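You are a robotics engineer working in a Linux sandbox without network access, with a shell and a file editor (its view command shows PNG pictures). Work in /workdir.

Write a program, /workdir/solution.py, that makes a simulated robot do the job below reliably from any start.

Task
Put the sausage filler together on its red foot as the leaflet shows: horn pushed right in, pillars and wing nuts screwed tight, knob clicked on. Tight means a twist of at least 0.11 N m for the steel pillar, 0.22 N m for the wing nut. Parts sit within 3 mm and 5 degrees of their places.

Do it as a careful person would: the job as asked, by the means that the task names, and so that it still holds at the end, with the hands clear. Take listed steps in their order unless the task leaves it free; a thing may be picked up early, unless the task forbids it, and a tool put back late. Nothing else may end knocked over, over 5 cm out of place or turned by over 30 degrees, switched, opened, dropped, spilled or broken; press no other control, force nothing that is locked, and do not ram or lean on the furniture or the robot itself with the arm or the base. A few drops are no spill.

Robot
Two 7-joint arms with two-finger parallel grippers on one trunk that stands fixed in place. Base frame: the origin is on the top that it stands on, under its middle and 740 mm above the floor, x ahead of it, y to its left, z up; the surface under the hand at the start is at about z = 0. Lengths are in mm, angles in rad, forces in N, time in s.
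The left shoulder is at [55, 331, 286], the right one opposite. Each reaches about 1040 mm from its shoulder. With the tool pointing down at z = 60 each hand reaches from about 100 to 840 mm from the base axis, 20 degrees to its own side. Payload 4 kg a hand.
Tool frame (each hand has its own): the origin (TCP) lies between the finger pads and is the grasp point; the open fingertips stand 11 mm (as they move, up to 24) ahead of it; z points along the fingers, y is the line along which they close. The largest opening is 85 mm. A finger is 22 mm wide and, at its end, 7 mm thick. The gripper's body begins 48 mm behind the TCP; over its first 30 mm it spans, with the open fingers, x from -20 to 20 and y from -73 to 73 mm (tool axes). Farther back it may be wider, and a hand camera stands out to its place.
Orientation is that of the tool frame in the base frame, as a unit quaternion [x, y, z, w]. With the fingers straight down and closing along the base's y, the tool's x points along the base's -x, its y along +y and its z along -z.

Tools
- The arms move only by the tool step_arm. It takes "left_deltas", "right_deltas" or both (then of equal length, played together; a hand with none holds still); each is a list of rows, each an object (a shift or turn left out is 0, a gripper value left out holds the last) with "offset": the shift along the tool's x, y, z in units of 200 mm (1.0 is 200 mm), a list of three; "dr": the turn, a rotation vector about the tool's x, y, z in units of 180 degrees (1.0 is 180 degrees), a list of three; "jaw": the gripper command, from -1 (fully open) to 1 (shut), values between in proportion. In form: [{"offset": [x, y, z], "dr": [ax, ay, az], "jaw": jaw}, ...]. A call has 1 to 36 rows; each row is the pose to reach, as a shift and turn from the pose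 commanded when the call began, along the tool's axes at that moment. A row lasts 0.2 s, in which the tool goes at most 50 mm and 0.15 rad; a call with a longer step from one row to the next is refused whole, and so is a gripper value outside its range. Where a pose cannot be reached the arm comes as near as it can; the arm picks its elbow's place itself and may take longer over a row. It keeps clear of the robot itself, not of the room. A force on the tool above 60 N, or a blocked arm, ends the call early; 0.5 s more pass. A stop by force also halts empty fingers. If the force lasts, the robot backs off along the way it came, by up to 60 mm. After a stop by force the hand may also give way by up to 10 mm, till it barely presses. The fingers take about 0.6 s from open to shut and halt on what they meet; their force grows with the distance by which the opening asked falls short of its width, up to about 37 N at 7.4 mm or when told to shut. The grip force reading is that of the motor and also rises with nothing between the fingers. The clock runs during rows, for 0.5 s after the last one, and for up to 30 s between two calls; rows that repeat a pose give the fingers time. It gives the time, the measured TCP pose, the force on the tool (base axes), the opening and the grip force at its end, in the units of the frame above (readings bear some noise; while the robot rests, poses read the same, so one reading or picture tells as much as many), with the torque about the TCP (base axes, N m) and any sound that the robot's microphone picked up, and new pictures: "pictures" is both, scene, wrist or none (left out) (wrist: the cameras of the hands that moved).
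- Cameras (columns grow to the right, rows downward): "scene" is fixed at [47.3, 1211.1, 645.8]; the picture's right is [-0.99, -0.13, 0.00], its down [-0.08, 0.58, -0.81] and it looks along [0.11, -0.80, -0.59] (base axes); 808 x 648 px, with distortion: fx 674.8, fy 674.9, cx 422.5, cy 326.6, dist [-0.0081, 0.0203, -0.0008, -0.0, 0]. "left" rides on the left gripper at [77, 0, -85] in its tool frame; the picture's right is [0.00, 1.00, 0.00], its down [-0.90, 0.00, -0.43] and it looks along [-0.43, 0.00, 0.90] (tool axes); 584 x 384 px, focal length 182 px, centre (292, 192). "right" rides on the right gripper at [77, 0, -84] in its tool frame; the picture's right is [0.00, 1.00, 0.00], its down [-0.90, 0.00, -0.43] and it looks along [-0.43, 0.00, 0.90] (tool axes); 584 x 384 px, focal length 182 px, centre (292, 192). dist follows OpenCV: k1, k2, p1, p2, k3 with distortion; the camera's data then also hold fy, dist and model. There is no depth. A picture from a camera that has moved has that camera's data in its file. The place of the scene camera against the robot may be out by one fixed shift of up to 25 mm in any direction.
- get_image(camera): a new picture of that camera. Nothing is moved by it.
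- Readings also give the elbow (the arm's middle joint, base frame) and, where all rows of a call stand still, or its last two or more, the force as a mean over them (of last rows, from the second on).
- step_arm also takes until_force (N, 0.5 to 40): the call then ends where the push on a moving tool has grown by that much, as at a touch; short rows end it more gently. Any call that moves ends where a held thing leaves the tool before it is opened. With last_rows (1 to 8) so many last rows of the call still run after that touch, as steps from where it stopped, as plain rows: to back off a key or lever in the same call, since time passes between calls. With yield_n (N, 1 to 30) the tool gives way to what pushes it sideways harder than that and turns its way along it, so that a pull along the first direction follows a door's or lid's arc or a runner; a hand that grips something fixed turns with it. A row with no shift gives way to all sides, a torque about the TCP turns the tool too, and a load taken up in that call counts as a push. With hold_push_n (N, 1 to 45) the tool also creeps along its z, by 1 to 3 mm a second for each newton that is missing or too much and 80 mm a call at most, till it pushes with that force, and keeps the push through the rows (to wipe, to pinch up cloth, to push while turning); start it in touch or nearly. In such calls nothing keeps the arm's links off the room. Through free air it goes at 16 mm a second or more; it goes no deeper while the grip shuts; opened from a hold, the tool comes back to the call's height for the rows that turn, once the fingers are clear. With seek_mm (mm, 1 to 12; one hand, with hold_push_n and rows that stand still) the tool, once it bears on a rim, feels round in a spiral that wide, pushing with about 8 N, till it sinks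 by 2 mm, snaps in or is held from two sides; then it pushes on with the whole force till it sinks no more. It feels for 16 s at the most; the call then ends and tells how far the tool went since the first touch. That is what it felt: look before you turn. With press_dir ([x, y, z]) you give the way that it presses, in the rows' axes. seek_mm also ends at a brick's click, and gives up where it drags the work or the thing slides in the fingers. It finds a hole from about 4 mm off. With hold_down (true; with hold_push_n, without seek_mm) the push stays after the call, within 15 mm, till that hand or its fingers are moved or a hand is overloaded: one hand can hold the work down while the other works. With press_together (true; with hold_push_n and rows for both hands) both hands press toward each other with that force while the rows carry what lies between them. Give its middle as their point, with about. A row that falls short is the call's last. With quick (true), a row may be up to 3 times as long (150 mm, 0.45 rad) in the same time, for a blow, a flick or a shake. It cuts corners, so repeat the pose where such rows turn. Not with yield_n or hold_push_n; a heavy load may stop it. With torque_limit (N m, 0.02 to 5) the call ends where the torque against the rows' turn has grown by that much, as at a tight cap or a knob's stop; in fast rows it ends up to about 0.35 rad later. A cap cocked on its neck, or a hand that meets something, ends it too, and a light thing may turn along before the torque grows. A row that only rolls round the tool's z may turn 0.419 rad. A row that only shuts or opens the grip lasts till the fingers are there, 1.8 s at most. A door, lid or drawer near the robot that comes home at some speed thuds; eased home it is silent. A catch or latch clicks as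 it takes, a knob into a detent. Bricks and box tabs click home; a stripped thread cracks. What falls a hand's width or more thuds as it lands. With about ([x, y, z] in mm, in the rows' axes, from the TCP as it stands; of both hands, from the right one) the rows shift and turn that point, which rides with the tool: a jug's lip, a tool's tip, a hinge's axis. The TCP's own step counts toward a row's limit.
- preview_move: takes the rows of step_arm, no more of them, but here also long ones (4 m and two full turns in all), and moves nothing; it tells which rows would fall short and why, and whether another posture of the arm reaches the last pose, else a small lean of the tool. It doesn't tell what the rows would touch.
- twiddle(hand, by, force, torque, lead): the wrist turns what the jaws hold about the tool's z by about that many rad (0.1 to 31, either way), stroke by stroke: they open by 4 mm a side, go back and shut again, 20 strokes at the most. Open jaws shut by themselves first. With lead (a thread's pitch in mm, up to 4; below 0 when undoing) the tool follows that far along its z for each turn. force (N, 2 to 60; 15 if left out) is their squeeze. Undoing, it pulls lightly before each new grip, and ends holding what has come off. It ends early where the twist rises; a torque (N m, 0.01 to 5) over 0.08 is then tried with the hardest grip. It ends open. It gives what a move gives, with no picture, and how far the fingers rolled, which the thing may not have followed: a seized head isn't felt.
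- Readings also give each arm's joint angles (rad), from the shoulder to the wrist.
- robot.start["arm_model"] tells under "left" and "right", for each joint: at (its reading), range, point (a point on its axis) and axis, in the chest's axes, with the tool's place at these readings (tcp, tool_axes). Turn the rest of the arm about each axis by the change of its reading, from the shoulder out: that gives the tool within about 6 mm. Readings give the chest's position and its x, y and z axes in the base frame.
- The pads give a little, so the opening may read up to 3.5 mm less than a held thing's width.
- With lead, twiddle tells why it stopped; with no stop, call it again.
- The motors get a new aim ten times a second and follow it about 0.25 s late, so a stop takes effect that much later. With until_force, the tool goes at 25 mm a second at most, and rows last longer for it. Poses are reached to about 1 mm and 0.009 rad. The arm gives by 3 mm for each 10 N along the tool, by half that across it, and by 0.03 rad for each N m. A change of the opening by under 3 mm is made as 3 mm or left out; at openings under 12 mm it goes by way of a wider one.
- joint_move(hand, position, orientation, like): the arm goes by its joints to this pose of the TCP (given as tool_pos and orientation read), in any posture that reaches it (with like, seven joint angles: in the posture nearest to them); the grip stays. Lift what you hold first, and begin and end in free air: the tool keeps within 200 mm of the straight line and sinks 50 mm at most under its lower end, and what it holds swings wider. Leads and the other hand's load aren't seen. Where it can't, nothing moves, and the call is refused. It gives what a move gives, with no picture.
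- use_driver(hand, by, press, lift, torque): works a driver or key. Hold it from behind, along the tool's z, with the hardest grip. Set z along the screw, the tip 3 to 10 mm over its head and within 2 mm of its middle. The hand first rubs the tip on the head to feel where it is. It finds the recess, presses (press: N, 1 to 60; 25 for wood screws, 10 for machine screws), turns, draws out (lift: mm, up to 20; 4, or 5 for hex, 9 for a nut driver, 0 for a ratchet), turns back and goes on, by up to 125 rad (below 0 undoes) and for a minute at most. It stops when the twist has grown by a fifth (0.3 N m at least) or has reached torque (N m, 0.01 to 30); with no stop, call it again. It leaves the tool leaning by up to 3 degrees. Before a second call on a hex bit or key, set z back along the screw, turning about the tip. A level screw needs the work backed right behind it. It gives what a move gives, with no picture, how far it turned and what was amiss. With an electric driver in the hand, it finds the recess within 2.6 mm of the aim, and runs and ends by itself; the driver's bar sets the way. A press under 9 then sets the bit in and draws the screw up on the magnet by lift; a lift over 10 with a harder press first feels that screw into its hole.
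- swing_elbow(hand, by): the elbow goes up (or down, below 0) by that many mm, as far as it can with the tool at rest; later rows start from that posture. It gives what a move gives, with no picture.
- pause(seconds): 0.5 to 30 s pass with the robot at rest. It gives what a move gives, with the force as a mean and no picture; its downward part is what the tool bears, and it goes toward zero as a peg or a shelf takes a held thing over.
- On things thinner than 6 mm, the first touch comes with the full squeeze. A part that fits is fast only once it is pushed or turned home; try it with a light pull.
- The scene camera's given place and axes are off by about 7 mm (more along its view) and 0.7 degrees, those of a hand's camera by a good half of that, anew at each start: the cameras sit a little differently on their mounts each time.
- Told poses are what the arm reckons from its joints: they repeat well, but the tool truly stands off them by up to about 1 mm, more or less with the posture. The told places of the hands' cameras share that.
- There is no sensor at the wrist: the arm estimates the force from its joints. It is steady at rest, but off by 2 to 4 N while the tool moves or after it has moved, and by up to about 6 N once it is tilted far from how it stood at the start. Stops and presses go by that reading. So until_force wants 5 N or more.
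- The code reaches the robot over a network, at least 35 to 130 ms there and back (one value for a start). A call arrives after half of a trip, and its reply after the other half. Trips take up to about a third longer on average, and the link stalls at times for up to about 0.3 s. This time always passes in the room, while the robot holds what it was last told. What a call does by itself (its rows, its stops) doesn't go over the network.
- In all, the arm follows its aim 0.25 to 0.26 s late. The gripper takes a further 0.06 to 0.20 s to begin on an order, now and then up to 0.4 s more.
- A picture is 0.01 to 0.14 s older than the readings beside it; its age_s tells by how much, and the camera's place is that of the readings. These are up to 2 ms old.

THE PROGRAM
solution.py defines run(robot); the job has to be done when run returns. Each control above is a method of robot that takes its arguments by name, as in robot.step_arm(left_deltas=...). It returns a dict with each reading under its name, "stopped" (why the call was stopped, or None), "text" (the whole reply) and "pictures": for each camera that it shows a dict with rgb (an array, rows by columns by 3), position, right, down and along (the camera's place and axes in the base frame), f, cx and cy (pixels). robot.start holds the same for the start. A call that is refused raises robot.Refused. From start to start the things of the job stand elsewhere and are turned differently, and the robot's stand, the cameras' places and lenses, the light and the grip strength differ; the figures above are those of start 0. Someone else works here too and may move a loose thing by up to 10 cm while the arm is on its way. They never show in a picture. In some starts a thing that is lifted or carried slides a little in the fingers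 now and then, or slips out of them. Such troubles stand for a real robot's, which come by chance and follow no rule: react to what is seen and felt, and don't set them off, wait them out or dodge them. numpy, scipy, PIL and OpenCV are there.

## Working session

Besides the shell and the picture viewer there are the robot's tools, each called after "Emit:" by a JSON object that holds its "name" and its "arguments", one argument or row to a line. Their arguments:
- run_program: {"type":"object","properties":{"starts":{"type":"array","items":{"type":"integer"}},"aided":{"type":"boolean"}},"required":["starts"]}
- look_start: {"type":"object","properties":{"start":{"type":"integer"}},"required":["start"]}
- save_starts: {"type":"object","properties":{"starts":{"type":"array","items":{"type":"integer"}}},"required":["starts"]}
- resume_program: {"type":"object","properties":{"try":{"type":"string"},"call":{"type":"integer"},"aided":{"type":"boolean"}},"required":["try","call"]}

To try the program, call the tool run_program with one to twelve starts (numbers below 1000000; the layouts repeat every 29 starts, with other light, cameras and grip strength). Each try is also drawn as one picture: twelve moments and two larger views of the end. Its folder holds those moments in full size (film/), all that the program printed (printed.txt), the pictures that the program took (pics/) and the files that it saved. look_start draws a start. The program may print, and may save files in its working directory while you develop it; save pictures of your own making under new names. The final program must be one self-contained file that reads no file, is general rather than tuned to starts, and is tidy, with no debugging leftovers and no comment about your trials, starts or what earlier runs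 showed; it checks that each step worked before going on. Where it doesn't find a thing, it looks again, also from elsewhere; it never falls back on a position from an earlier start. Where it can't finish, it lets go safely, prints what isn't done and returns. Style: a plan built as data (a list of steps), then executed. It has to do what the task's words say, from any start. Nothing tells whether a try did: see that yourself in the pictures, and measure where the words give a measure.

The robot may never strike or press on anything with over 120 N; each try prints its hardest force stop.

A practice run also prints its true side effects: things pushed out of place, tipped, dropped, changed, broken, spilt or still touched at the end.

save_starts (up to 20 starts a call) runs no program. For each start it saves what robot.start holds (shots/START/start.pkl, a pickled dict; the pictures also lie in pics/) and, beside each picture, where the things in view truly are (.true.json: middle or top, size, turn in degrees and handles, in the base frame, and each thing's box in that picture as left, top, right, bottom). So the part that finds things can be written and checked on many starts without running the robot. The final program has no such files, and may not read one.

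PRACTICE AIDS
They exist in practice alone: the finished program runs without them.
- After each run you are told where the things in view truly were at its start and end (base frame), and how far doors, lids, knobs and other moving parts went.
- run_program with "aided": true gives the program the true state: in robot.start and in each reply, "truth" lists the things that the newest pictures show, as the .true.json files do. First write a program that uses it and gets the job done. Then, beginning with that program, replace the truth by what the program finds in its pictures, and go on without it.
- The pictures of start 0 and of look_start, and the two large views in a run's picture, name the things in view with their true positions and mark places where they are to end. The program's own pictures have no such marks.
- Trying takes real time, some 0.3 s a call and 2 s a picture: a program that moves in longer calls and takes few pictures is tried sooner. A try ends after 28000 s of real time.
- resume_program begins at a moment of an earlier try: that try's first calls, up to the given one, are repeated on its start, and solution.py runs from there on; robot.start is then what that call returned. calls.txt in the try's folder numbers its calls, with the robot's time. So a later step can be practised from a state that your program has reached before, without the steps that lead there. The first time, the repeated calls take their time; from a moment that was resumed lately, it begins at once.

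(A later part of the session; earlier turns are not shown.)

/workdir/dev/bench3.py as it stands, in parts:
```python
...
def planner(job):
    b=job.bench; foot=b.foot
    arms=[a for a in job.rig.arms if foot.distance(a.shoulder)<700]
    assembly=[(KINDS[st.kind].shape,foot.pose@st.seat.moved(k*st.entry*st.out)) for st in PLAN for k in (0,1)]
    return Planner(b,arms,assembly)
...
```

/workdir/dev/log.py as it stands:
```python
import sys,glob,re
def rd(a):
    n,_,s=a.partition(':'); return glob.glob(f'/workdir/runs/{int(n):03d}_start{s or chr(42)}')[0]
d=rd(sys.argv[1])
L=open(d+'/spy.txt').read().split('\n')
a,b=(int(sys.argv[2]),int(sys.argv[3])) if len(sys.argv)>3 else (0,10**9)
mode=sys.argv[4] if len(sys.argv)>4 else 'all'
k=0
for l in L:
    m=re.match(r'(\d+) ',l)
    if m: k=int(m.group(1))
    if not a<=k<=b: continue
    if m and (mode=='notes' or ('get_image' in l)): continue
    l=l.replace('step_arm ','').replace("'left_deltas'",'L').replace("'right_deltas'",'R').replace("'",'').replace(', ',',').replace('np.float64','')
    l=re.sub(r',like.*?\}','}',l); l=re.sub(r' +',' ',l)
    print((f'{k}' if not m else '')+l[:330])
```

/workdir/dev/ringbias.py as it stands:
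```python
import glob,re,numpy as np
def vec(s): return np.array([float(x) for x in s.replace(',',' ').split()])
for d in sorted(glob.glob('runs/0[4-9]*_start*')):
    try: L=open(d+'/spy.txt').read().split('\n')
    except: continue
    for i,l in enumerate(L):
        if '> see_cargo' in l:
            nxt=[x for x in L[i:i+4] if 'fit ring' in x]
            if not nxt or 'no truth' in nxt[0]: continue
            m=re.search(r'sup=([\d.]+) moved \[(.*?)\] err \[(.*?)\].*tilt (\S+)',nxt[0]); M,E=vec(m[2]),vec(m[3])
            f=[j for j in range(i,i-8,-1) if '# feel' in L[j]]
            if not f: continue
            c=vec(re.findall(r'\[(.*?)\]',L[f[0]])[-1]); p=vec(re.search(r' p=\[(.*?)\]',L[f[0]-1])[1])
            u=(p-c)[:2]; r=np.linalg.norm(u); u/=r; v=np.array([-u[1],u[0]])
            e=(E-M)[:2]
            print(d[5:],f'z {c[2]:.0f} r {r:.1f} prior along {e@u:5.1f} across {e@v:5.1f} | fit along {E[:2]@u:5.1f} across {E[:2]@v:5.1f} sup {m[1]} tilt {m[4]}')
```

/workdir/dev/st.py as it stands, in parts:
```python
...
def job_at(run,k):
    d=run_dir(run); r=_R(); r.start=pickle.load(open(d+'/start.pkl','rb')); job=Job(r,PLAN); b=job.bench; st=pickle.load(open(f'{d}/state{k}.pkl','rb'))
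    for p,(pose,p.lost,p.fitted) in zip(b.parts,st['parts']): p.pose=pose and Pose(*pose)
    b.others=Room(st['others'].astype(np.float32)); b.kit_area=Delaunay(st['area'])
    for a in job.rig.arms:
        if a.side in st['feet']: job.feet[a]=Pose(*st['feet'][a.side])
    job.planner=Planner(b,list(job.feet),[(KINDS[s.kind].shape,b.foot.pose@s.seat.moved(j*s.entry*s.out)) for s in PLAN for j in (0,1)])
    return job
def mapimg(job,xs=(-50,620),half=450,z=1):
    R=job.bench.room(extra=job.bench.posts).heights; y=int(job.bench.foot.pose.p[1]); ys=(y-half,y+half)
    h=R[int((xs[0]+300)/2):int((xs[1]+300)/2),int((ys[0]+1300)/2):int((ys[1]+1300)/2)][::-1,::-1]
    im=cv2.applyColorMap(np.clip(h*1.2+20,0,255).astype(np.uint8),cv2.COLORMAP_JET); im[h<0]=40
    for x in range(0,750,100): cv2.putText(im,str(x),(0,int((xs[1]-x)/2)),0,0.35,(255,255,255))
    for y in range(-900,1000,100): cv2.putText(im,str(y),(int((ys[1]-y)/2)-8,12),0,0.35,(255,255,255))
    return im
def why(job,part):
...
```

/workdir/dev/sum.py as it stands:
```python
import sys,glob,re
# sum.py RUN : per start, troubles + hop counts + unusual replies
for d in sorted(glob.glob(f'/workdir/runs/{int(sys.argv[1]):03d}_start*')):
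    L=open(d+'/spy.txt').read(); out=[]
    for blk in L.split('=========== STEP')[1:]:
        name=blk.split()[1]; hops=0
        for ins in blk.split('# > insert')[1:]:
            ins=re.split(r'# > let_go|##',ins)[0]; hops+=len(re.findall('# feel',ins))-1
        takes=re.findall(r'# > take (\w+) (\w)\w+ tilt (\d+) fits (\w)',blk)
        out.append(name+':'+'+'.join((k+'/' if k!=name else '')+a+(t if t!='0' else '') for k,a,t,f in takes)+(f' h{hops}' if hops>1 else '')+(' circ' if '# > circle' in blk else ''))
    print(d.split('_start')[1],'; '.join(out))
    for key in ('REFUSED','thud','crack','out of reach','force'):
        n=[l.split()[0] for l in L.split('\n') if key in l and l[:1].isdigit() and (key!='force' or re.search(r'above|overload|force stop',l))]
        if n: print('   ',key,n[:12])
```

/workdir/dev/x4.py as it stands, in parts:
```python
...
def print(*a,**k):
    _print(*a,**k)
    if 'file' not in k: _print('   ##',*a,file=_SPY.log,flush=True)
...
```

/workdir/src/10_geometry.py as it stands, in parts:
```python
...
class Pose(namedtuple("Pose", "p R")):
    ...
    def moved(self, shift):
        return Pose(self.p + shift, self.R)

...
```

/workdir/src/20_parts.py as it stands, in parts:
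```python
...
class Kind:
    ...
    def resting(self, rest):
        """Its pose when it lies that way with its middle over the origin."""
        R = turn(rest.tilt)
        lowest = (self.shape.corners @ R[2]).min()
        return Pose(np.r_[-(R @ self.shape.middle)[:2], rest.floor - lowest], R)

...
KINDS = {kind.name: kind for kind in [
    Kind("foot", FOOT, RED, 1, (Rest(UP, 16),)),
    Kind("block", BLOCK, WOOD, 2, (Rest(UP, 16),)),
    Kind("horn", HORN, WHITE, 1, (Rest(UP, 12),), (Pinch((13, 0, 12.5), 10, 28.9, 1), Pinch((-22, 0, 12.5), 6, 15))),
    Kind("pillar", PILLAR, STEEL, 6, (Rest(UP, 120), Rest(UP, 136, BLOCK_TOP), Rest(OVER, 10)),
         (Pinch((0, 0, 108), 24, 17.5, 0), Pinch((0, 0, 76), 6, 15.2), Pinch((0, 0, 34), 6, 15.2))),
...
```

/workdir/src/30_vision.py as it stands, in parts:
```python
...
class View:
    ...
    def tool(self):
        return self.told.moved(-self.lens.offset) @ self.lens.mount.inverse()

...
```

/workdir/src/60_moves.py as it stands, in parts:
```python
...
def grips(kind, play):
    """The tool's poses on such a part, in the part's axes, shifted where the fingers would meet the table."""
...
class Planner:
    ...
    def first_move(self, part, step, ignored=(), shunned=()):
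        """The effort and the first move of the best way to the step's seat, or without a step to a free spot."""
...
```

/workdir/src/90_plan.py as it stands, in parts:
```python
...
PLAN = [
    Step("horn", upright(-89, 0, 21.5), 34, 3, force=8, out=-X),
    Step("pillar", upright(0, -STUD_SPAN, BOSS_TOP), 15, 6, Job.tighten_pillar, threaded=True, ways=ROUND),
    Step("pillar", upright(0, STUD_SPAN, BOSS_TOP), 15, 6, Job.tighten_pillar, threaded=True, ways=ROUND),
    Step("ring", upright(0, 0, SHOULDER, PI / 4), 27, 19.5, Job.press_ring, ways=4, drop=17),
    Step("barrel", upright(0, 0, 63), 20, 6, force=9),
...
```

```bash
cd /workdir; python3 dev/sum.py 63; python3 dev/ringbias.py | grep 063; cat > dev/ringend.py <<'EOF'
import re,glob,sys
for d in sorted(glob.glob(f'/workdir/runs/{int(sys.argv[1]):03d}*')):
    L=open(d+'/spy.txt').read()
    for blk in [b for b in L.split('=========== STEP')[1:] if b.split()[1]=='ring']:
        after=blk.split('# > insert')[-1].partition('# > let_go')[2]
        print(d[-3:],'ring',[z for f,z in re.findall(r"hold_push_n': (\d+)\} p=\[[^,]*, [^,]*, ([\d.]+)\]",after)], re.findall(r'tilt [\d.]+/(\S+) z0 (\[[^\]]*\])',after)[-1:])
EOF
python3 dev/ringend.py 63
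```

```text
106 horn:l; pillar:r h2; pillar:l h2; ring:l; barrel:r15; piston:r7; crossbar:l; nut:r h2; nut:r+r105+l90+l30+r circ; buffer:r22; knob:r7
107 horn:crossbar/r7+l15+r; pillar:l h2; pillar:l h2; ring:r; barrel:l7; piston:r; crossbar:l; nut:l15+l h2; nut:l22+l h2; buffer:l; knob:r
109 horn:l15; pillar:l h2; pillar:l h2; ring:l15+l; barrel:l30; piston:l7; crossbar:l7; nut:l h2; nut:l7+l h2; buffer:l; knob:l7
063_start106 z 100 r 27.0 prior along   0.1 across   0.7 | fit along  -0.2 across   1.0 sup 0.62 tilt 0.5/0
063_start107 z 99 r 27.0 prior along   0.7 across  -0.7 | fit along   0.7 across  -0.1 sup 0.51 tilt 0.8/0
063_start109 z 16 r 27.2 prior along   0.3 across  -1.1 | fit along   0.3 across   0.1 sup 0.28 tilt 2.5/8
063_start109 z 99 r 27.2 prior along  -0.7 across  -0.2 | fit along  -0.6 across  -1.0 sup 0.64 tilt 0.4/0
106 ring ['95.6', '83.3', '82.3'] [('0', '[55.0, 63.0]')]
107 ring ['95.2', '93.5', '81.9'] [('0', '[55.0, 63.0]')]
109 ring ['93.8', '83.2', '82.4'] [('0', '[55.0, 63.0]')]
```

Emit:
{"name": "run_program", "arguments": {
  "starts": [110,111,112],
  "aided": true
}}

```text
start 110: the program ran to its end; ended at 1392 s after 637 calls; force stops 0; side effects: none; picture: runs/064_start110/film.png
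truly, at the start (base frame, mm): orange seal ring middle [203.0, -223.0, 4.0], turned 164.0 degrees; steel barrel middle [235.0, -367.0, 45.0], turned -22.0 degrees; white piston middle [179.0, -93.0, 66.0], turned -145.0 degrees; red crossbar middle [128.0, 106.0, 7.0], turned -79.0 degrees; rubber buffer middle [345.0, -346.0, 7.0], turned -161.0 degrees; white filling horn middle [297.0, 106.0, 13.0], turned -93.0 degrees; steel pillar middle [252.0, 38.0, 88.0], turned -93.0 degrees; steel pillar middle [312.0, 35.0, 88.0], turned -93.0 degrees; wing nut middle [224.0, 172.0, 11.0], turned -177.0 degrees; wing nut middle [295.0, 163.0, 11.0], turned 88.0 degrees; wooden push knob middle [492.0, -429.0, 17.0], turned 128.0 degrees; green resistor block middle [364.0, -496.0, 11.0], turned -87.0 degrees; sausage filler leaflet middle [523.0, -130.0, 133.0], turned -103.0 degrees; blue link middle [302.0, -497.0, 8.0], turned -87.0 degrees; blue link middle [357.0, -580.0, 8.0], turned -94.0 degrees; blue link middle [295.0, -577.0, 8.0], turned -89.0 degrees
truly, at the end (base frame, mm): orange seal ring middle [310.0, -130.0, 59.0], turned -24.0 degrees; steel barrel middle [311.0, -130.0, 108.0], turned -21.0 degrees; white piston middle [310.0, -131.0, 141.0], turned 138.0 degrees; red crossbar middle [311.0, -131.0, 161.0], turned 90.0 degrees; rubber buffer middle [310.0, -131.0, 175.0], turned 82.0 degrees; white filling horn middle [220.0, -130.0, 32.0], turned -89.0 degrees; steel pillar middle [310.0, -68.0, 102.0], turned 45.0 degrees; steel pillar middle [310.0, -192.0, 102.0], turned 45.0 degrees; wing nut middle [310.0, -192.0, 178.0], turned 51.0 degrees; wing nut middle [310.0, -68.0, 178.0], turned -129.0 degrees; wooden push knob middle [310.0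, -131.0, 210.0], turned -83.0 degrees; circuit leaflet middle [569.0, -780.0, 133.0], turned -90.0 degrees
horn: done
pillar: done
pillar: done
ring: done
barrel: done
piston: done
crossbar: done
nut: done
nut: done
buffer: done
knob: done

start 111: the program ran to its end; ended at 1478 s after 659 calls; force stops 0; side effects: none; picture: runs/064_start111/film.png
truly, at the start (base frame, mm): orange seal ring middle [77.0, 170.0, 4.0], turned -47.0 degrees; steel barrel middle [188.0, 167.0, 45.0], turned 114.0 degrees; white piston middle [423.0, 44.0, 66.0], turned -71.0 degrees; red crossbar middle [400.0, 175.0, 7.0], turned -113.0 degrees; rubber buffer middle [302.0, 10.0, 7.0], turned -66.0 degrees; white filling horn middle [236.0, 325.0, 13.0], turned -76.0 degrees; steel pillar middle [342.0, 318.0, 88.0], turned -84.0 degrees; steel pillar middle [401.0, 324.0, 88.0], turned -84.0 degrees; wing nut middle [349.0, 463.0, 11.0], turned 104.0 degrees; wing nut middle [256.0, 583.0, 11.0], turned -144.0 degrees; wooden push knob middle [338.0, -75.0, 17.0], turned -162.0 degrees; notched end panel middle [452.0, 625.0, 112.0], turned 90.0 degrees; notched end panel middle [412.0, 625.0, 112.0], turned 90.0 degrees; clear front panel middle [372.0, 625.0, 112.0], turned 90.0 degrees; white back panel middle [332.0, 625.0, 112.0], turned 90.0 degrees; panel rack middle [390.0, 625.0, 21.0], turned 90.0 degrees
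truly, at the end (base frame, mm): orange seal ring middle [310.0, 170.0, 59.0], turned -168.0 degrees; steel barrel middle [310.0, 170.0, 108.0], turned 115.0 degrees; white piston middle [310.0, 170.0, 141.0], turned -146.0 degrees; red crossbar middle [310.0, 169.0, 161.0], turned 90.0 degrees; rubber buffer middle [310.0, 170.0, 175.0], turned 129.0 degrees; white filling horn middle [220.0, 170.0, 32.0], turned -90.0 degrees; steel pillar middle [310.0, 108.0, 102.0], turned 15.0 degrees; steel pillar middle [310.0, 232.0, 102.0], turned 135.0 degrees; wing nut middle [310.0, 108.0, 178.0], turned -129.0 degrees; wing nut middle [310.0, 232.0, 178.0], turned 51.0 degrees; wooden push knob middle [310.0, 170.0, 210.0], turned 124.0 degrees; biltong box leaflet middle [202.0, 1015.0, 133.0], turned 90.0 degrees; white back panel middle [332.0, 625.0, 112.0], turned 90.0 degrees; clear front panel middle [372.0, 625.0, 112.0], turned 90.0 degrees; notched end panel middle [412.0, 625.0, 112.0], turned 90.0 degrees; biltong box frame middle [492.0, 895.0, 112.0], turned 90.0 degrees
horn: done
pillar: done
pillar: done
ring: done
barrel: done
piston: done
crossbar: done
nut: done
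nut: done
buffer: done
knob: done

start 112: the program ran to its end; ended at 1835 s after 682 calls; force stops 0; side effects: none; picture: runs/064_start112/film.png
truly, at the start (base frame, mm): orange seal ring middle [54.0, -183.0, 4.0], turned -85.0 degrees; steel barrel middle [176.0, -123.0, 45.0], turned -35.0 degrees; white piston middle [335.0, -188.0, 66.0], turned 168.0 degrees; red crossbar middle [169.0, 31.0, 7.0], turned -120.0 degrees; rubber buffer middle [144.0, -198.0, 7.0], turned -80.0 degrees; white filling horn middle [349.0, 250.0, 13.0], turned -81.0 degrees; steel pillar middle [335.0, 128.0, 88.0], turned -87.0 degrees; steel pillar middle [395.0, 131.0, 88.0], turned -87.0 degrees; wing nut middle [241.0, 334.0, 11.0], turned 10.0 degrees; wing nut middle [202.0, 180.0, 11.0], turned -97.0 degrees; wooden push knob middle [329.0, -271.0, 17.0], turned 121.0 degrees; sausage filler leaflet middle [581.0, -10.0, 133.0], turned -78.0 degrees; green resistor block middle [364.0, -396.0, 11.0], turned -87.0 degrees; blue link middle [302.0, -397.0, 8.0], turned -87.0 degrees; blue link middle [357.0, -480.0, 8.0], turned -94.0 degrees; pillar block middle [365.0, 130.0, 13.0], turned 3.0 degrees
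truly, at the end (base frame, mm): orange seal ring middle [310.0, -30.0, 59.0], turned 65.0 degrees; steel barrel middle [310.0, -29.0, 108.0], turned -110.0 degrees; white piston middle [309.0, -30.0, 141.0], turned 92.0 degrees; red crossbar middle [310.0, -31.0, 161.0], turned 90.0 degrees; rubber buffer middle [310.0, -29.0, 175.0], turned -173.0 degrees; white filling horn middle [220.0, -30.0, 32.0], turned -90.0 degrees; steel pillar middle [310.0, 32.0, 102.0], turned 0.0 degrees; steel pillar middle [310.0, -92.0, 102.0], turned 45.0 degrees; wing nut middle [310.0, 32.0, 178.0], turned -85.0 degrees; wing nut middle [310.0, -92.0, 178.0], turned -128.0 degrees; wooden push knob middle [350.0, -141.0, 17.0], turned -27.0 degrees; biltong box frame middle [492.0, 695.0, 112.0], turned 90.0 degrees; circuit leaflet middle [569.0, -680.0, 133.0], turned -90.0 degrees
horn: done
pillar: done
pillar: done
ring: done
barrel: done
piston: done
crossbar: done
nut: done
nut: done
buffer: done
knob: the part slipped out of the fingers
knob: there is no room to move the knob
knob: there is no room to move the knob
knob: there is no room to move the knob
knob: there is no room to move the knob
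knob: there is no room to move the knob
knob: there is no room to move the knob
knob: there is no room to move the knob
knob: there is no room to move the knob
knob: there is no room to move the knob
knob: there is no room to move the knob
knob: there is no room to move the knob
Stopped, as the knob could not be fitted. Not done: knob.
```

```bash
cd /workdir; python3 dev/sum.py 64; python3 dev/ringend.py 64; grep -n "STEP 10" runs/064_start112/spy.txt;  python3 dev/log.py 64:112 560 625 | grep -v "# fit\|# feel" | cut -c1-260 | sed -n '/STEP 10/,$p' | head -60
```

```text
110 horn:piston/l+l30; pillar:l h5; pillar:l h2; ring:l; barrel:l15; piston:r; crossbar:r; nut:r h2; nut:r h2; buffer:r7 h5; knob:r h7
111 horn:barrel/r7+pillar/l7+barrel/r+l15; pillar:l h3; pillar:l h3; ring:r; barrel:r; piston:r; crossbar:l15; nut:l h2; nut:l h2; buffer:r h2; knob:r h2
112 horn:l7; pillar:l h2; pillar:l h2; ring:l; barrel:l; piston:l; crossbar:r7; nut:r h2; nut:r15+l h2; buffer:l7 h3; knob:l7 circ
110 ring ['95.5', '92.9', '82.2'] [('0', '[55.0, 63.0]')]
111 ring ['96.2', '89.0', '82.5'] [('0', '[55.0, 63.0]')]
112 ring ['96.1', '93.3', '82.5'] [('0', '[55.0, 63.0]')]
819:   # =========== STEP 10 knob at spy call 564
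564 # =========== STEP 10 knob at spy call 564
564 # > take knob left tilt 7 fits True [ 328.95 -270.79 0. ]->[310.39 -29.73 193. ]
565 1301.7 joint_move {hand: left} p=[327.7,-268.5,222.8] F=[1.7,0.5,-1.4] T=[-0.13,0.38,-0.06] w=85.1 g=0.0 q=1.14,0.81,0.01,0.90,-0.03,1.30,0.18 
566 # confirm knob n=1 sup=0.78 moved [ 0.33 -0.32 0. ] err [ 0.27 -0.11 -0.5 ] yaw -75.0/121.0 tilt 0.0/0 z0 [0.0,33.0]
567 1303.0 {L: 1} p=[329.0,-269.8,223.9] F=[1.4,-0.2,-1.0] T=[-0.09,0.23,-0.08] w=54.3 g=0.1 q=1.14,0.81,0.01,0.90,-0.03,1.30,0.19 
568 1309.2 {L: 28,until_force: 9} p=[329.3,-269.2,87.8] F=[1.8,-0.4,-0.9] T=[0.17,0.3,-0.07] w=54.3 g=0.0 q=1.13,0.93,-0.00,1.11,-0.02,0.97,0.18 
569 1310.1 {L: 1} p=[328.3,-269.5,84.0] F=[1.2,0.3,-0.6] T=[0.08,0.22,-0.13] w=54.3 g=0.1 q=1.14,0.93,-0.00,1.12,-0.02,0.96,0.18 
570 # confirm knob n=1 sup=0.71 moved [-0.26 0.2 0. ] err [ 0.01 0.09 -0.5 ] yaw -75.0/121.0 tilt 0.0/0 z0 [0.0,33.0]
571 1312.5 {L: 9,until_force: 9} p=[328.5,-268.5,42.3] F=[0.9,-1.1,-0.5] T=[0.14,0.08,0.08] w=54.3 g=0.0 q=1.13,0.99,-0.01,1.15,-0.02,0.88,0.19 
572 1313.3 {L: 1} p=[328.6,-268.8,39.4] F=[1.7,-0.9,-1.1] T=[0.2,0.2,0.05] w=54.3 g=0.0 q=1.13,0.99,-0.01,1.15,-0.02,0.87,0.18 
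573 1314.8 {L: 1} p=[328.6,-268.8,39.7] F=[1.7,-0.7,-1.0] T=[0.18,0.21,0.05] w=42.0 g=34.9 q=1.13,0.99,-0.01,1.15,-0.02,0.87,0.18 
573 # > insert 
573 # > carry_over 
574 1317.6 {L: 3} p=[339.0,-233.3,65.5] F=[-0.3,-0.7,-0.2] T=[0.18,-0.01,-0.08] w=42.0 g=34.7 q=1.09,0.89,-0.01,1.27,-0.02,0.84,0.18 
575 1319.0 joint_move {hand: left} p=[339.1,-233.0,65.3] F=[1.2,-0.4,-0.7] T=[-0.05,0.32,-0.11] w=42.0 g=34.7 q=1.07,0.90,-0.02,1.26,-0.04,0.86,0.39 
576 1320.5 {L: 19} p=[359.8,-193.9,93.8] F=[1.4,-0.1,-1.9] T=[0.03,0.24,-0.13] w=0.0 g=21.2 q=1.01,0.81,-0.02,1.35,-0.04,0.86,0.40 stopped in row 5 (left hand): the held thing left the tool; the commanded pose is now the measured one
576 ## knob: the part slipped out of the fingers
576 # > recover 
576 # > let_go 
577 1321.8 {L: 1} p=[359.8,-194.1,94.2] F=[1.0,0.3,-1.3] T=[-0.05,0.18,-0.12] w=54.3 g=0.0 q=1.01,0.81,-0.02,1.35,-0.04,0.86,0.40 
577 # > look_round 
577 # > circle 
578 1324.0 {L: 4} p=[359.9,-194.3,263.5] F=[0.7,-0.4,-0.2] T=[0.16,0.2,0.09] w=54.3 g=0.1 q=1.01,0.65,-0.03,1.07,-0.03,1.29,0.38 
579 1325.9 {L: 1} p=[359.6,-193.9,264.7] F=[0.5,0.0,-0.7] T=[0.05,0.16,0.01] w=85.1 g=0.0 q=1.01,0.65,-0.03,1.07,-0.03,1.29,0.38 
580 1329.6 joint_move {hand: left} p=[649.6,374.0,312.0] F=[1.2,-0.3,-0.7] T=[0.11,0.15,0.06] w=85.1 g=0.1 q=-0.08,0.66,0.03,0.90,-0.04,1.52,0.20 
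581 1333.2 joint_move {hand: left} p=[265.9,861.5,360.5] F=[0.7,0.2,-1.2] T=[0.14,0.18,-0.15] w=85.1 g=0.1 q=-1.20,0.67,0.02,0.74,-0.01,1.74,0.01 
582 1337.3 joint_move {hand: right} p=[505.1,-510.9,277.2] F=[-2.4,-1.5,-1.3] T=[0.29,-0.44,-0.04] w=85.1 g=0.1 q=-0.36,0.43,0.04,1.40,-0.02,1.31,-1.13 
583 1341.4 joint_move {hand: right} p=[359.6,-193.0,188.9] F=[0.1,-0.3,0.0] T=[0.08,-0.1,0.04] w=85.1 g=0.0 q=0.43,0.21,0.00,2.05,0.00,0.89,-2.30 
585 1346.5 joint_move {hand: right} p=[359.7,-193.4,188.8] F=[-1.0,-0.8,1.0] T=[0.32,-0.08,-0.29] w=85.1 g=0.1 q=0.39,0.21,-0.04,2.05,0.02,0.89,-0.82 
587 1352.0 joint_move {hand: right} p=[359.4,-194.0,189.0] F=[-0.9,-1.8,0.6] T=[0.48,-0.33,-0.07] w=85.1 g=0.1 q=0.37,0.21,-0.07,2.05,0.02,0.89,0.78 
589 1357.1 joint_move {hand: right} p=[359.5,-193.7,189.0] F=[-0.5,-0.6,-0.2] T=[0.15,-0.11,-0.13] w=85.1 g=0.0 q=0.36,0.21,-0.08,2.05,0.02,0.89,2.28 
590 # sightings knob [(0.12,0.32,351,-140,16),(0.05,0.3,353,-140,16),(0.04,0.35,128,12,16),(0.01,0.36,118,-248,19)]
590 # search knob (array([ 351.,-140., 16.]),err [ 0.96 0.59 -0.5 ] yaw -0.0/-27.0 tilt 180.0/180 z0 [0.0,33.0])
590 # truth {name: wooden push knob,centre: [350.0,-141.0,17.0],size: [42.0,42.0,33.0],yaw: -27.0,tilt: 180,foot_top_z: [0.0,33.0]}
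590 ## knob: there is no room to move the knob
590 # > recover 
591 1388.0 {R: 1} p=[359.5,-193.7,189.0] F=[-0.5,-0.4,-0.1] T=[0.14,-0.13,-0.12] w=85.1 g=0.0 q=0.36,0.21,-0.08,2.05,0.02,0.89,2.28 
591 # > look_round 
591 # > circle 
592 1402.0 joint_move {hand: right} p=[359.2,-193.6,188.9] F=[-1.9,-2.1,1.0] T=[0.24,-0.37,-0.11] w=85.1 g=0.0 q=0.47,0.20,0.05,2.06,-0.01,0.88,-2.28 
594 1407.1 joint_move {hand: right} p=[359.2,-193.5,188.9] F=[-1.4,-1.8,0.4] T=[0.33,-0.4,0.04] w=85.1 g=0.1 q=0.42,0.21,-0.01,2.05,0.00,0.89,-0.81 
596 1412.6 joint_move {hand: right} p=[359.4,-193.8,189.1] F=[-1.5,-1.3,-0.1] T=[0.17,-0.15,-0.13] w=85.1 g=0.1 q=0.36,0.21,-0.07,2.05,0.02,0.88,0.77 
598 1417.7 joint_move {hand: right} p=[359.2,-193.1,189.0] F=[-1.6,-0.4,0.0] T=[0.17,-0.12,-0.24] w=85.1 g=0.1 q=0.36,0.21,-0.08,2.05,0.02,0.88,2.28 
599 # confirm knob n=4 sup=0.66 moved [-0.01 -0.1 0. ] err [ 0.95 0.49 -0.5 ] yaw -0.0/-27.0 tilt 180.0/180 z0 [0.0,33.0]
599 # truth {name: wooden push knob,centre: [350.0,-141.0,17.0],size: [42.0,42.0,33.0],yaw: -27.0,tilt: 180,foot_top_z: [0.0,33.0]}
599 ## knob: there is no room to move the knob
599 # > recover 
600 1431.8 {R: 1} p=[359.2,-193.1,189.0] F=[-1.6,-0.4,-0.1] T=[0.16,-0.14,-0.22] w=85.1 g=0.1 q=0.36,0.21,-0.08,2.05,0.02,0.88,2.28 
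600 # > look_round 
600 # > circle 
601 1445.8 joint_move {hand: right} p=[358.8,-193.3,189.1] F=[-2.0,-0.9,0.6] T=[0.37,-0.34,0.01] w=85.1 g=0.0 q=0.48,0.20,0.06,2.05,-0.02,0.89,-2.28 
603 1450.9 joint_move {hand: right} p=[358.9,-193.0,189.1] F=[-2.1,-2.3,-0.4] T=[0.57,-0.25,0.03] w=85.1 g=0.1 q=0.43,0.21,0.00,2.05,0.00,0.89,-0.80 
605 1456.4 joint_move {hand: right} p=[358.6,-192.8,189.2] F=[-1.3,-1.2,0.7] T=[0.36,-0.28,0.02] w=85.1 g=0.0 q=0.40,0.21,-0.03,2.05,0.01,0.89,0.79 
607 1461.5 joint_move {hand: right} p=[358.7,-192.5,188.9] F=[-1.9,-1.4,0.6] T=[0.48,-0.34,-0.12] w=85.1 g=0.0 q=0.37,0.21,-0.06,2.05,0.01,0.88,2.29 
608 # confirm knob n=4 sup=0.64 moved [-0.05 -0.05 0. ] err [ 0.9 0.44 -0.5 ] yaw -0.0/-27.0 tilt 180.0/180 z0 [0.0,33.0]
608 # truth {name: wooden push knob,centre: [350.0,-141.0,17.0],size: [42.0,42.0,33.0],yaw: -27.0,tilt: 180,foot_top_z: [0.0,33.0]}
608 ## knob: there is no room to move the knob
608 # > recover 
609 1480.6 {R: 1} p=[358.7,-192.4,188.9] F=[-1.7,-1.3,0.5] T=[0.49,-0.3,-0.1] w=85.1 g=0.1 q=0.37,0.21,-0.06,2.05,0.01,0.88,2.29 
609 # > look_round 
```

View /workdir/runs/064_start112/film.png

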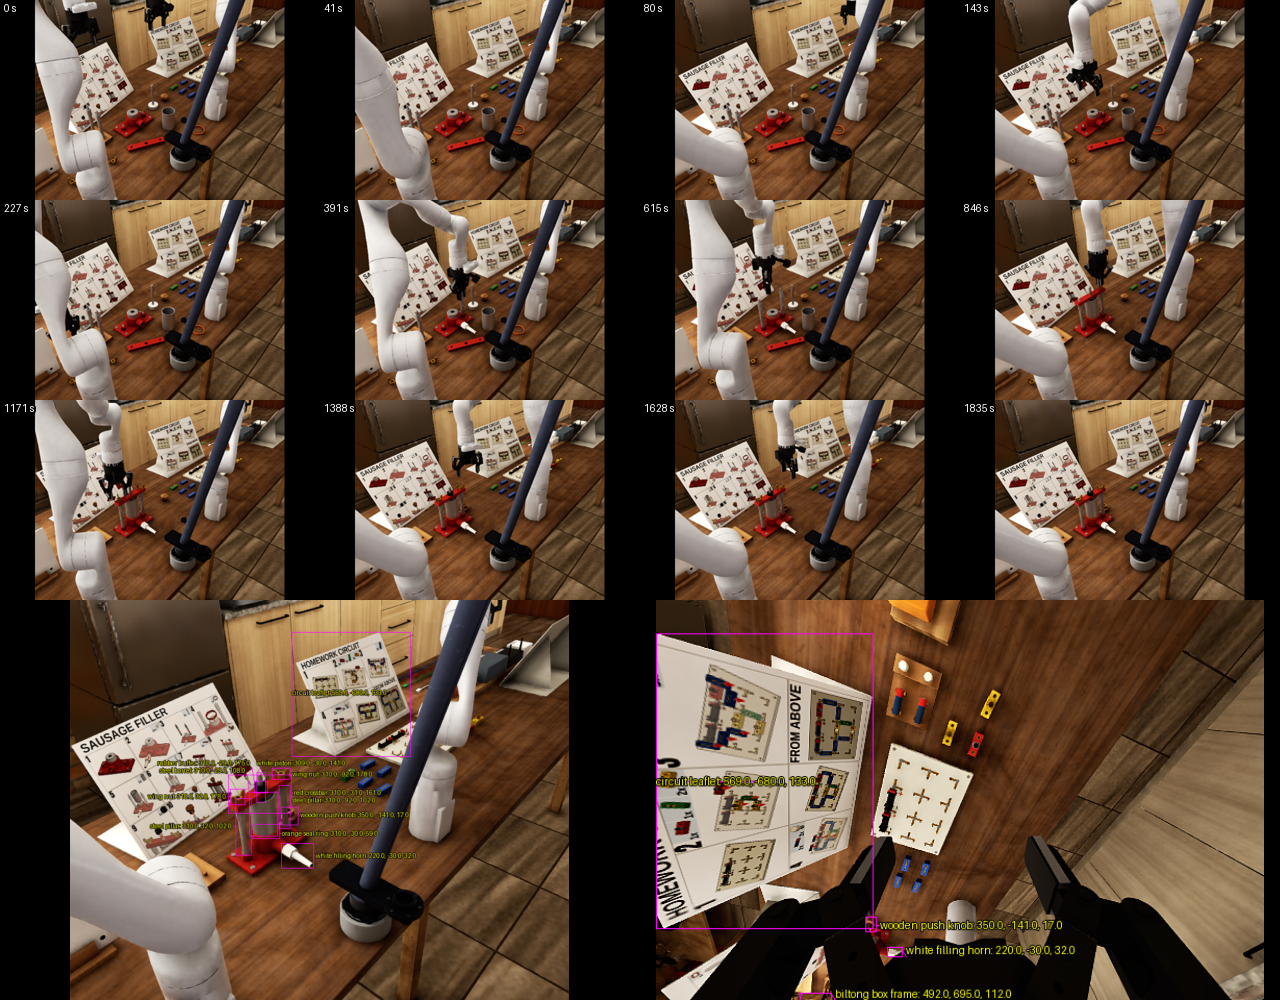

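```bash
cd /workdir && cat > dev/t9.py <<'EOF'
from st import *
import time
job=job_at('064:112',10)
k=job.bench.parts[-1]; k.pose=KINDS['knob'].resting(KINDS['knob'].rests[1]).moved([351,-140.4,0])
im=mapimg(job); cv2.imwrite('/workdir/dev/out/m.png',cv2.resize(im,None,fx=2,fy=2))
for job.planner.play in (12,6):
    w=why(job,k); print(len(w)); 
    import collections
    best={}
    for r in w:
        if r[3]>0: best[r[:3]]=min(best.get(r[:3],(999,0)),r[4:])
    print(best)
t=time.time(); print(job.planner.first_move(k,PLAN[10])[0],time.time()-t)
for g in grips(KINDS['knob'],12): print(round(np.degrees(g.tilt)),g.tool.p.round(1),round(g.flaw,1),end='; ')
EOF
cd dev && python3 t9.py
```

```text
768
{('l', 0, 180): (56, np.float64(inf)), ('l', 0, 165): (2, np.float64(inf)), ('l', 0, 150): (12, np.float64(inf)), ('l', 0, 135): (8, np.float64(inf)), ('l', 0, 120): (81, np.float64(inf)), ('r', 0, 180): (56, np.float64(inf)), ('r', 0, 165): (-102, np.float64(1.1)), ('r', 0, 150): (-102, np.float64(1.5)), ('r', 0, 135): (-102, np.float64(2.6)), ('r', 0, 120): (-102, np.float64(6.9))}
768
{('l', 0, 180): (55, np.float64(inf)), ('l', 0, 165): (2, np.float64(inf)), ('l', 0, 150): (12, np.float64(inf)), ('l', 0, 135): (8, np.float64(inf)), ('l', 0, 120): (80, np.float64(inf)), ('r', 0, 180): (55, np.float64(inf)), ('r', 0, 165): (-102, np.float64(1.1)), ('r', 0, 150): (-102, np.float64(1.5)), ('r', 0, 135): (-102, np.float64(2.6)), ('r', 0, 120): (-102, np.float64(6.9))}
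inf 3.221921682357788
180 [-0.   0.   8.9] 0.0; 165 [-3.7  0.   6.8] 0.1; 150 [-4.7  0.   6.4] 0.2; 135 [-8.5  0.   7.5] 0.2; 120 [-12.6   0.   17.2] 0.0; 120 [-12.4   0.   10.4] 0.2; 105 [-14.1   0.   20.7] 0.0; 90 [-14.6   0.   24.5] 0.0; 75 [-14.1   0.   28.3] 0.0; 60 [-12.6   0.   31.8] 0.0; 45 [-10.3   0.   34.8] 0.0; 30 [-7.3  0.  37.1] 0.0; 15 [-3.8  0.  38.6] 0.0; 0 [ 0.   0.  39.1] 0.0; 15 [ 3.8  0.  38.6] 0.0; 30 [ 7.3  0.  37.1] 0.0; 45 [10.3  0.  34.8] 0.0; 60 [12.6  0.  31.8] 0.0; 120 [12.4  0.  10.4] 0.2; 135 [8.5 0.  7.5] 0.2; 150 [4.7 0.  6.4] 0.2; 165 [3.7 0.  6.8] 0.1; 22 [-5.6  0.  38. ] 0.0; 7 [-1.9  0.  38.9] 0.0; 7 [ 1.9  0.  38.9] 0.0; 22 [ 5.6  0.  38. ] 0.0; 180 [ 0.  -0.   8.9] 0.0; 165 [ 3.7 -0.   6.8] 0.1; 150 [ 4.7 -0.   6.4] 0.2; 135 [ 8.5 -0.   7.5] 0.2; 120 [12.4 -0.  10.4] 0.2; 60 [12.6 -0.  31.8] 0.0; 45 [10.3 -0.  34.8] 0.0; 30 [ 7.3 -0.  37.1] 0.0; 15 [ 3.8 -0.  38.6] 0.0; 0 [ 0.   0.  39.1] 0.0; 15 [-3.8  0.  38.6] 0.0; 30 [-7.3  0.  37.1] 0.0; 45 [-10.3   0.   34.8] 0.0; 60 [-12.6   0.   31.8] 0.0; 75 [-14.1   0.   28.3] 0.0; 90 [-14.6   0.   24.5] 0.0; 105 [-14.1   0.   20.7] 0.0; 120 [-12.6   0.   17.2] 0.0; 120 [-12.4   0.   10.4] 0.2; 135 [-8.5  0.   7.5] 0.2; 150 [-4.7  0.   6.4] 0.2; 165 [-3.7  0.   6.8] 0.1; 22 [ 5.6 -0.  38. ] 0.0; 7 [ 1.9 -0.  38.9] 0.0; 7 [-1.9  0.  38.9] 0.0; 22 [-5.6  0.  38. ] 0.0; 
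```

View /workdir/dev/out/m.png

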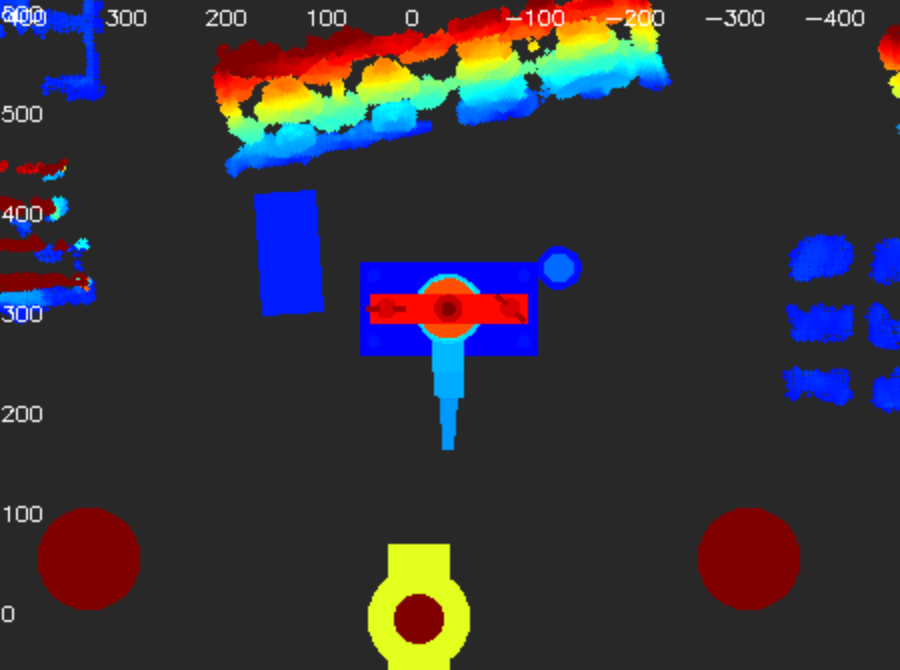

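```bash
cd /workdir && cat src/25_hand.py src/30_vision.py
```

```text
# ------------------------------------------------------------------ the hand

def fingertip(opening):
    """How far the fingertips stand ahead of the TCP."""
    return np.sqrt(57 ** 2 - (opening / 2 - 6.3) ** 2) - 33


def hand_boxes(opening):
    """The hand as boxes (x range, y range, z range) in the tool's axes."""
    half, tip = opening / 2, fingertip(opening)
    finger = [((-11, 11), (half, half + 8), (tip - 16, tip)),
              ((-11, 11), (half, half + 11), (tip - 38, tip - 16)),
              ((-15, 15), (half - 2, half + 26), (tip - 60, tip - 40)),
              ((-19, 19), (0, 62 + half / 4), (-104, -62)),
              ((-19, 19), (half / 2, half + 31), (-62, tip - 58))]
    mirrored = [(xs, (-ys[1], -ys[0]), zs) for xs, ys, zs in finger]
    return finger + mirrored + [((-20, 20), (-30, 30), (-62, -48)),
                                ((-53, -30), (-15, 15), (-121, -85)),
                                ((-40, 40), (-40, 40), (-260, -100)),
                                ((60, 100), (-15, 15), (-125, -83)),
                                ((30, 82), (-47, 47), (-172, -143)),
                                ((-60, 60), (-60, 60), (-360, -260))]


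@cache
def hand_points(opening):
    """Points all over those faces of the hand that can come to lie underneath."""
    points = []
    for ranges in hand_boxes(opening):
        xs, ys, zs = [np.linspace(low, high, int((high - low) / 8) + 2) for low, high in ranges]
        points += [*product(xs, ys, zs[-1:]), *product(xs[[0, -1]], ys, zs)]
    return np.array(points)


def touches_hand(points, opening):
    """Whether any of these points, in the tool's axes, comes within 3 mm of the hand behind its pads."""
    return any(np.all((points > low - 3) & (points < high + 3), axis=1).any()
               for low, high in np.transpose(hand_boxes(opening), (0, 2, 1)) if high[0] > 11)
# ------------------------------------------------------------------ pictures

LENS_SPREAD = np.array([3, 3, 3, 0.006, 0.006, 0.006])
ON_TABLE = np.array([20, 20, 0, 0, 0, 0.5])
ASKEW = np.array([20, 20, 5, 0.1, 0.1, 0.5])
ON_SEAT = np.array([1.5, 1.5, 3, 0.03, 0.03, 0.3])

Fit = namedtuple("Fit", "pose support")


class Lens:
    """Where a hand's camera sits: its told mount, and the error of that mount."""

    def __init__(self):
        self.error = np.zeros(6)
        self.sightings = []
        self.mount = self.offset = None

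    def note(self, tool, camera):
        """Learn the mount, and the steady offset between told camera places and told tool places."""
        self.sightings.append((tool, camera))
        terms = np.vstack([np.c_[tool.R, np.eye(3)] for tool, _ in self.sightings] + [0.2 * np.eye(6)[3:]])
        gaps = np.concatenate([camera.p - tool.p for tool, camera in self.sightings] + [np.zeros(3)])
        place, self.offset = np.split(np.linalg.lstsq(terms, gaps, rcond=None)[0], 2)
        axes = Rotation.from_matrix([tool.R.T @ camera.R for tool, camera in self.sightings])
        self.mount = Pose(place, axes.mean().as_matrix())


class View:
    """One picture of a hand's camera."""

    def __init__(self, picture, lens, tool, opening):
        axes = np.c_[picture["right"], picture["down"], picture["along"]]
        self.told = Pose(np.array(picture["position"], float), Rotation.from_matrix(axes).as_matrix())
        self.focal = picture["f"]
        self.centre = np.array([picture["cx"], picture["cy"]]) - 0.5
        self.image = cv2.GaussianBlur(picture["rgb"].astype(np.float32), (0, 0), 0.6)
        self.lens, self.opening = lens, opening
        lens.note(tool, self.told)

    @property
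    def tool(self):
        return self.told.moved(-self.lens.offset) @ self.lens.mount.inverse()

    def camera(self, change=0):
        error = self.lens.error + change
        return self.told.moved(-self.lens.offset) @ Pose(error[:3], turn(error[3:]))

    def project(self, points, change=0):
        local = self.camera(change).inverse().apply(points)
        return self.centre + self.focal * local[..., :2] / np.maximum(local[..., 2:], 1)

    def sample(self, image, pixels, how=cv2.INTER_LINEAR):
        """The image's values at rows or grids of pixels; 0 outside it."""
        grid = np.atleast_3d(pixels.T).T.astype(np.float32)
        values = cv2.remap(image, grid, None, how)
        return values if pixels.ndim == 3 else values[0]

    @cached_property
    def fingers(self):
        return Shape(*[box(*np.add(ranges, (-1.2, 1.2))) for ranges in hand_boxes(self.opening)[:11]])

    @cached_property
    def clear(self):
        """1 where the picture shows the room, 0 on the hand and along the border."""
        mask = np.pad(np.ones(np.subtract(self.image.shape[:2], 2), np.float32), 1)
        for solid in self.fingers.solids:
            paint(mask, self.project(self.tool.apply(np.maximum(solid.corners, (-99, -99, -92)))), 0)
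        return mask

    @cached_property
    def tints(self):
        """Lightness, redness and yellowness as logarithms, so that the light only adds to them."""
        return np.log(self.image + 8) @ np.float32([[1 / 6, 1 / 6, 1 / 6], [1, -1, 0], [0, 1, -1]]).T

    def from_level(self, z):
        """The homography from the level plane at this height into the picture."""
        camera = self.camera()
        return np.c_[self.focal * X, self.focal * Y, [*self.centre, 1]] @ camera.R.T @ np.c_[X, Y, z * Z - camera.p]

    def shows(self, points):
        """Which points lie in the picture, and not behind the fingers."""
        pixels = self.project(points)
        inside = np.all((pixels > 3) & (pixels < np.array(self.image.shape[1::-1]) - 4), axis=1)
        to_tool = self.tool.inverse()
        return inside & ~self.fingers.hides(to_tool.apply(points), to_tool.apply(self.camera().p))

    def outline(self, shape, pose, screens=()):
        """The shape's edge points that show here, with their pixels and normals in the picture."""
        eye = self.camera().p
        points, directions = shape.outline(pose.inverse().apply(eye))
        shown = self.shows(pose.apply(points))
        for screen, where in screens:
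            shown &= ~screen.hides((where.inverse() @ pose).apply(points), where.inverse().apply(eye))
        points, directions = points[shown], directions[shown]
        pixels = self.project(pose.apply(points))
        along = self.project(pose.apply(points + 0.1 * directions)) - pixels
        return points, pixels, along[:, ::-1] * (1, -1) / (length(along)[:, None] + 1e-9)

    def edges_near(self, pixels, normals, reach):
        """For each pixel, how far along its normal the best edge lies, and how clear it is (0 to 1)."""
        if not len(pixels):
            return np.zeros(0), np.zeros(0)
        steps = np.arange(-reach - 1, reach + 1.01, 0.5)
        profile = self.sample(self.image, pixels[:, None] + steps[:, None] * normals[:, None], cv2.INTER_CUBIC)
        slope = length(profile[:, 2:] - profile[:, :-2])
        before, here, after, steps = slope[:, :-2], slope[:, 1:-1], slope[:, 2:], steps[2:-2]
        merit = here * (here >= before) * (here >= after) * np.exp(-0.5 * (steps / reach) ** 2)
        best = np.arange(len(pixels)), merit.argmax(1)
        bend = np.minimum(before[best] - 2 * here[best] + after[best], -1e-6)
        offsets = steps[best[1]] + np.clip(0.25 * (before[best] - after[best]) / bend, -0.5, 0.5)
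        contrast = (merit[best] > 0) * here[best] / (profile.mean((1, 2)) + 20)
        return offsets, contrast ** 2 / (contrast ** 2 + 0.15 ** 2)


def best_of(fits):
    return max(fits, key=lambda found: found.support)


def support(shape, pose, views, screens=()):
    """The share of the shape's outline that lies on edges in the pictures."""
    found = [view.edges_near(*view.outline(shape, pose, screens)[1:], 2) for view in views]
    offsets, clearness = np.hstack(found)
    return (clearness * np.exp(-0.5 * (offsets / 0.7) ** 2)).sum() / (len(offsets) + 10)


def fit(shape, pose, views, spread, reaches=(6, 4, 2.5, 1.5, 1.5), axes=np.eye(3), about=(0, 0, 0),
        screens=(), lens=None):
    """Lay the shape's outline on the edges in the pictures.

    spread tells how far the pose may be off, along and about the given axes. With a lens, that
    camera's place on the hand is corrected too. Screens are (shape, pose) of things in the way.
    """
    spread = np.r_[spread, LENS_SPREAD * (lens is not None)]
    free = np.flatnonzero(spread)
    drift = np.r_[np.zeros(6), lens.error if lens else np.zeros(6)]

    def changed(change):
        return pose.nudged(np.r_[axes @ change[:3], axes @ change[3:6]], np.asarray(about, float))

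    def misses(change):
        where = changed(change)
        return np.concatenate([((view.project(where.apply(points), change[6:]) - aims) * normals).sum(1)
                               for view, points, aims, normals, _ in matches])

    for reach in reaches:
        matches = []
        for view in views:
            points, pixels, normals = view.outline(shape, pose, screens)
            offsets, clearness = view.edges_near(pixels, normals, reach)
            matches.append((view, points, pixels + offsets[:, None] * normals, normals, clearness))
        clearness = np.concatenate([match[-1] for match in matches])
        miss = misses(np.zeros(12))
        slopes = np.array([(misses(1e-3 * spread * unit) - miss) / 1e-3 for unit in np.eye(12)[free]]).T
        step = np.zeros(len(free))
        for scale in reach * np.array([1, 0.5, 0.3, 0.3]):
            weighted = slopes.T * clearness / (1 + ((miss + slopes @ step) / scale) ** 2)
            step = -np.linalg.solve(weighted @ slopes + np.eye(len(free)),
                                    weighted @ miss + drift[free] / spread[free])
        change = np.zeros(12)
        change[free] = step * spread[free]
        pose, drift = changed(change), drift + change
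        if lens:
            lens.error = drift[6:]
    return Fit(pose, support(shape, pose, views, screens))
```

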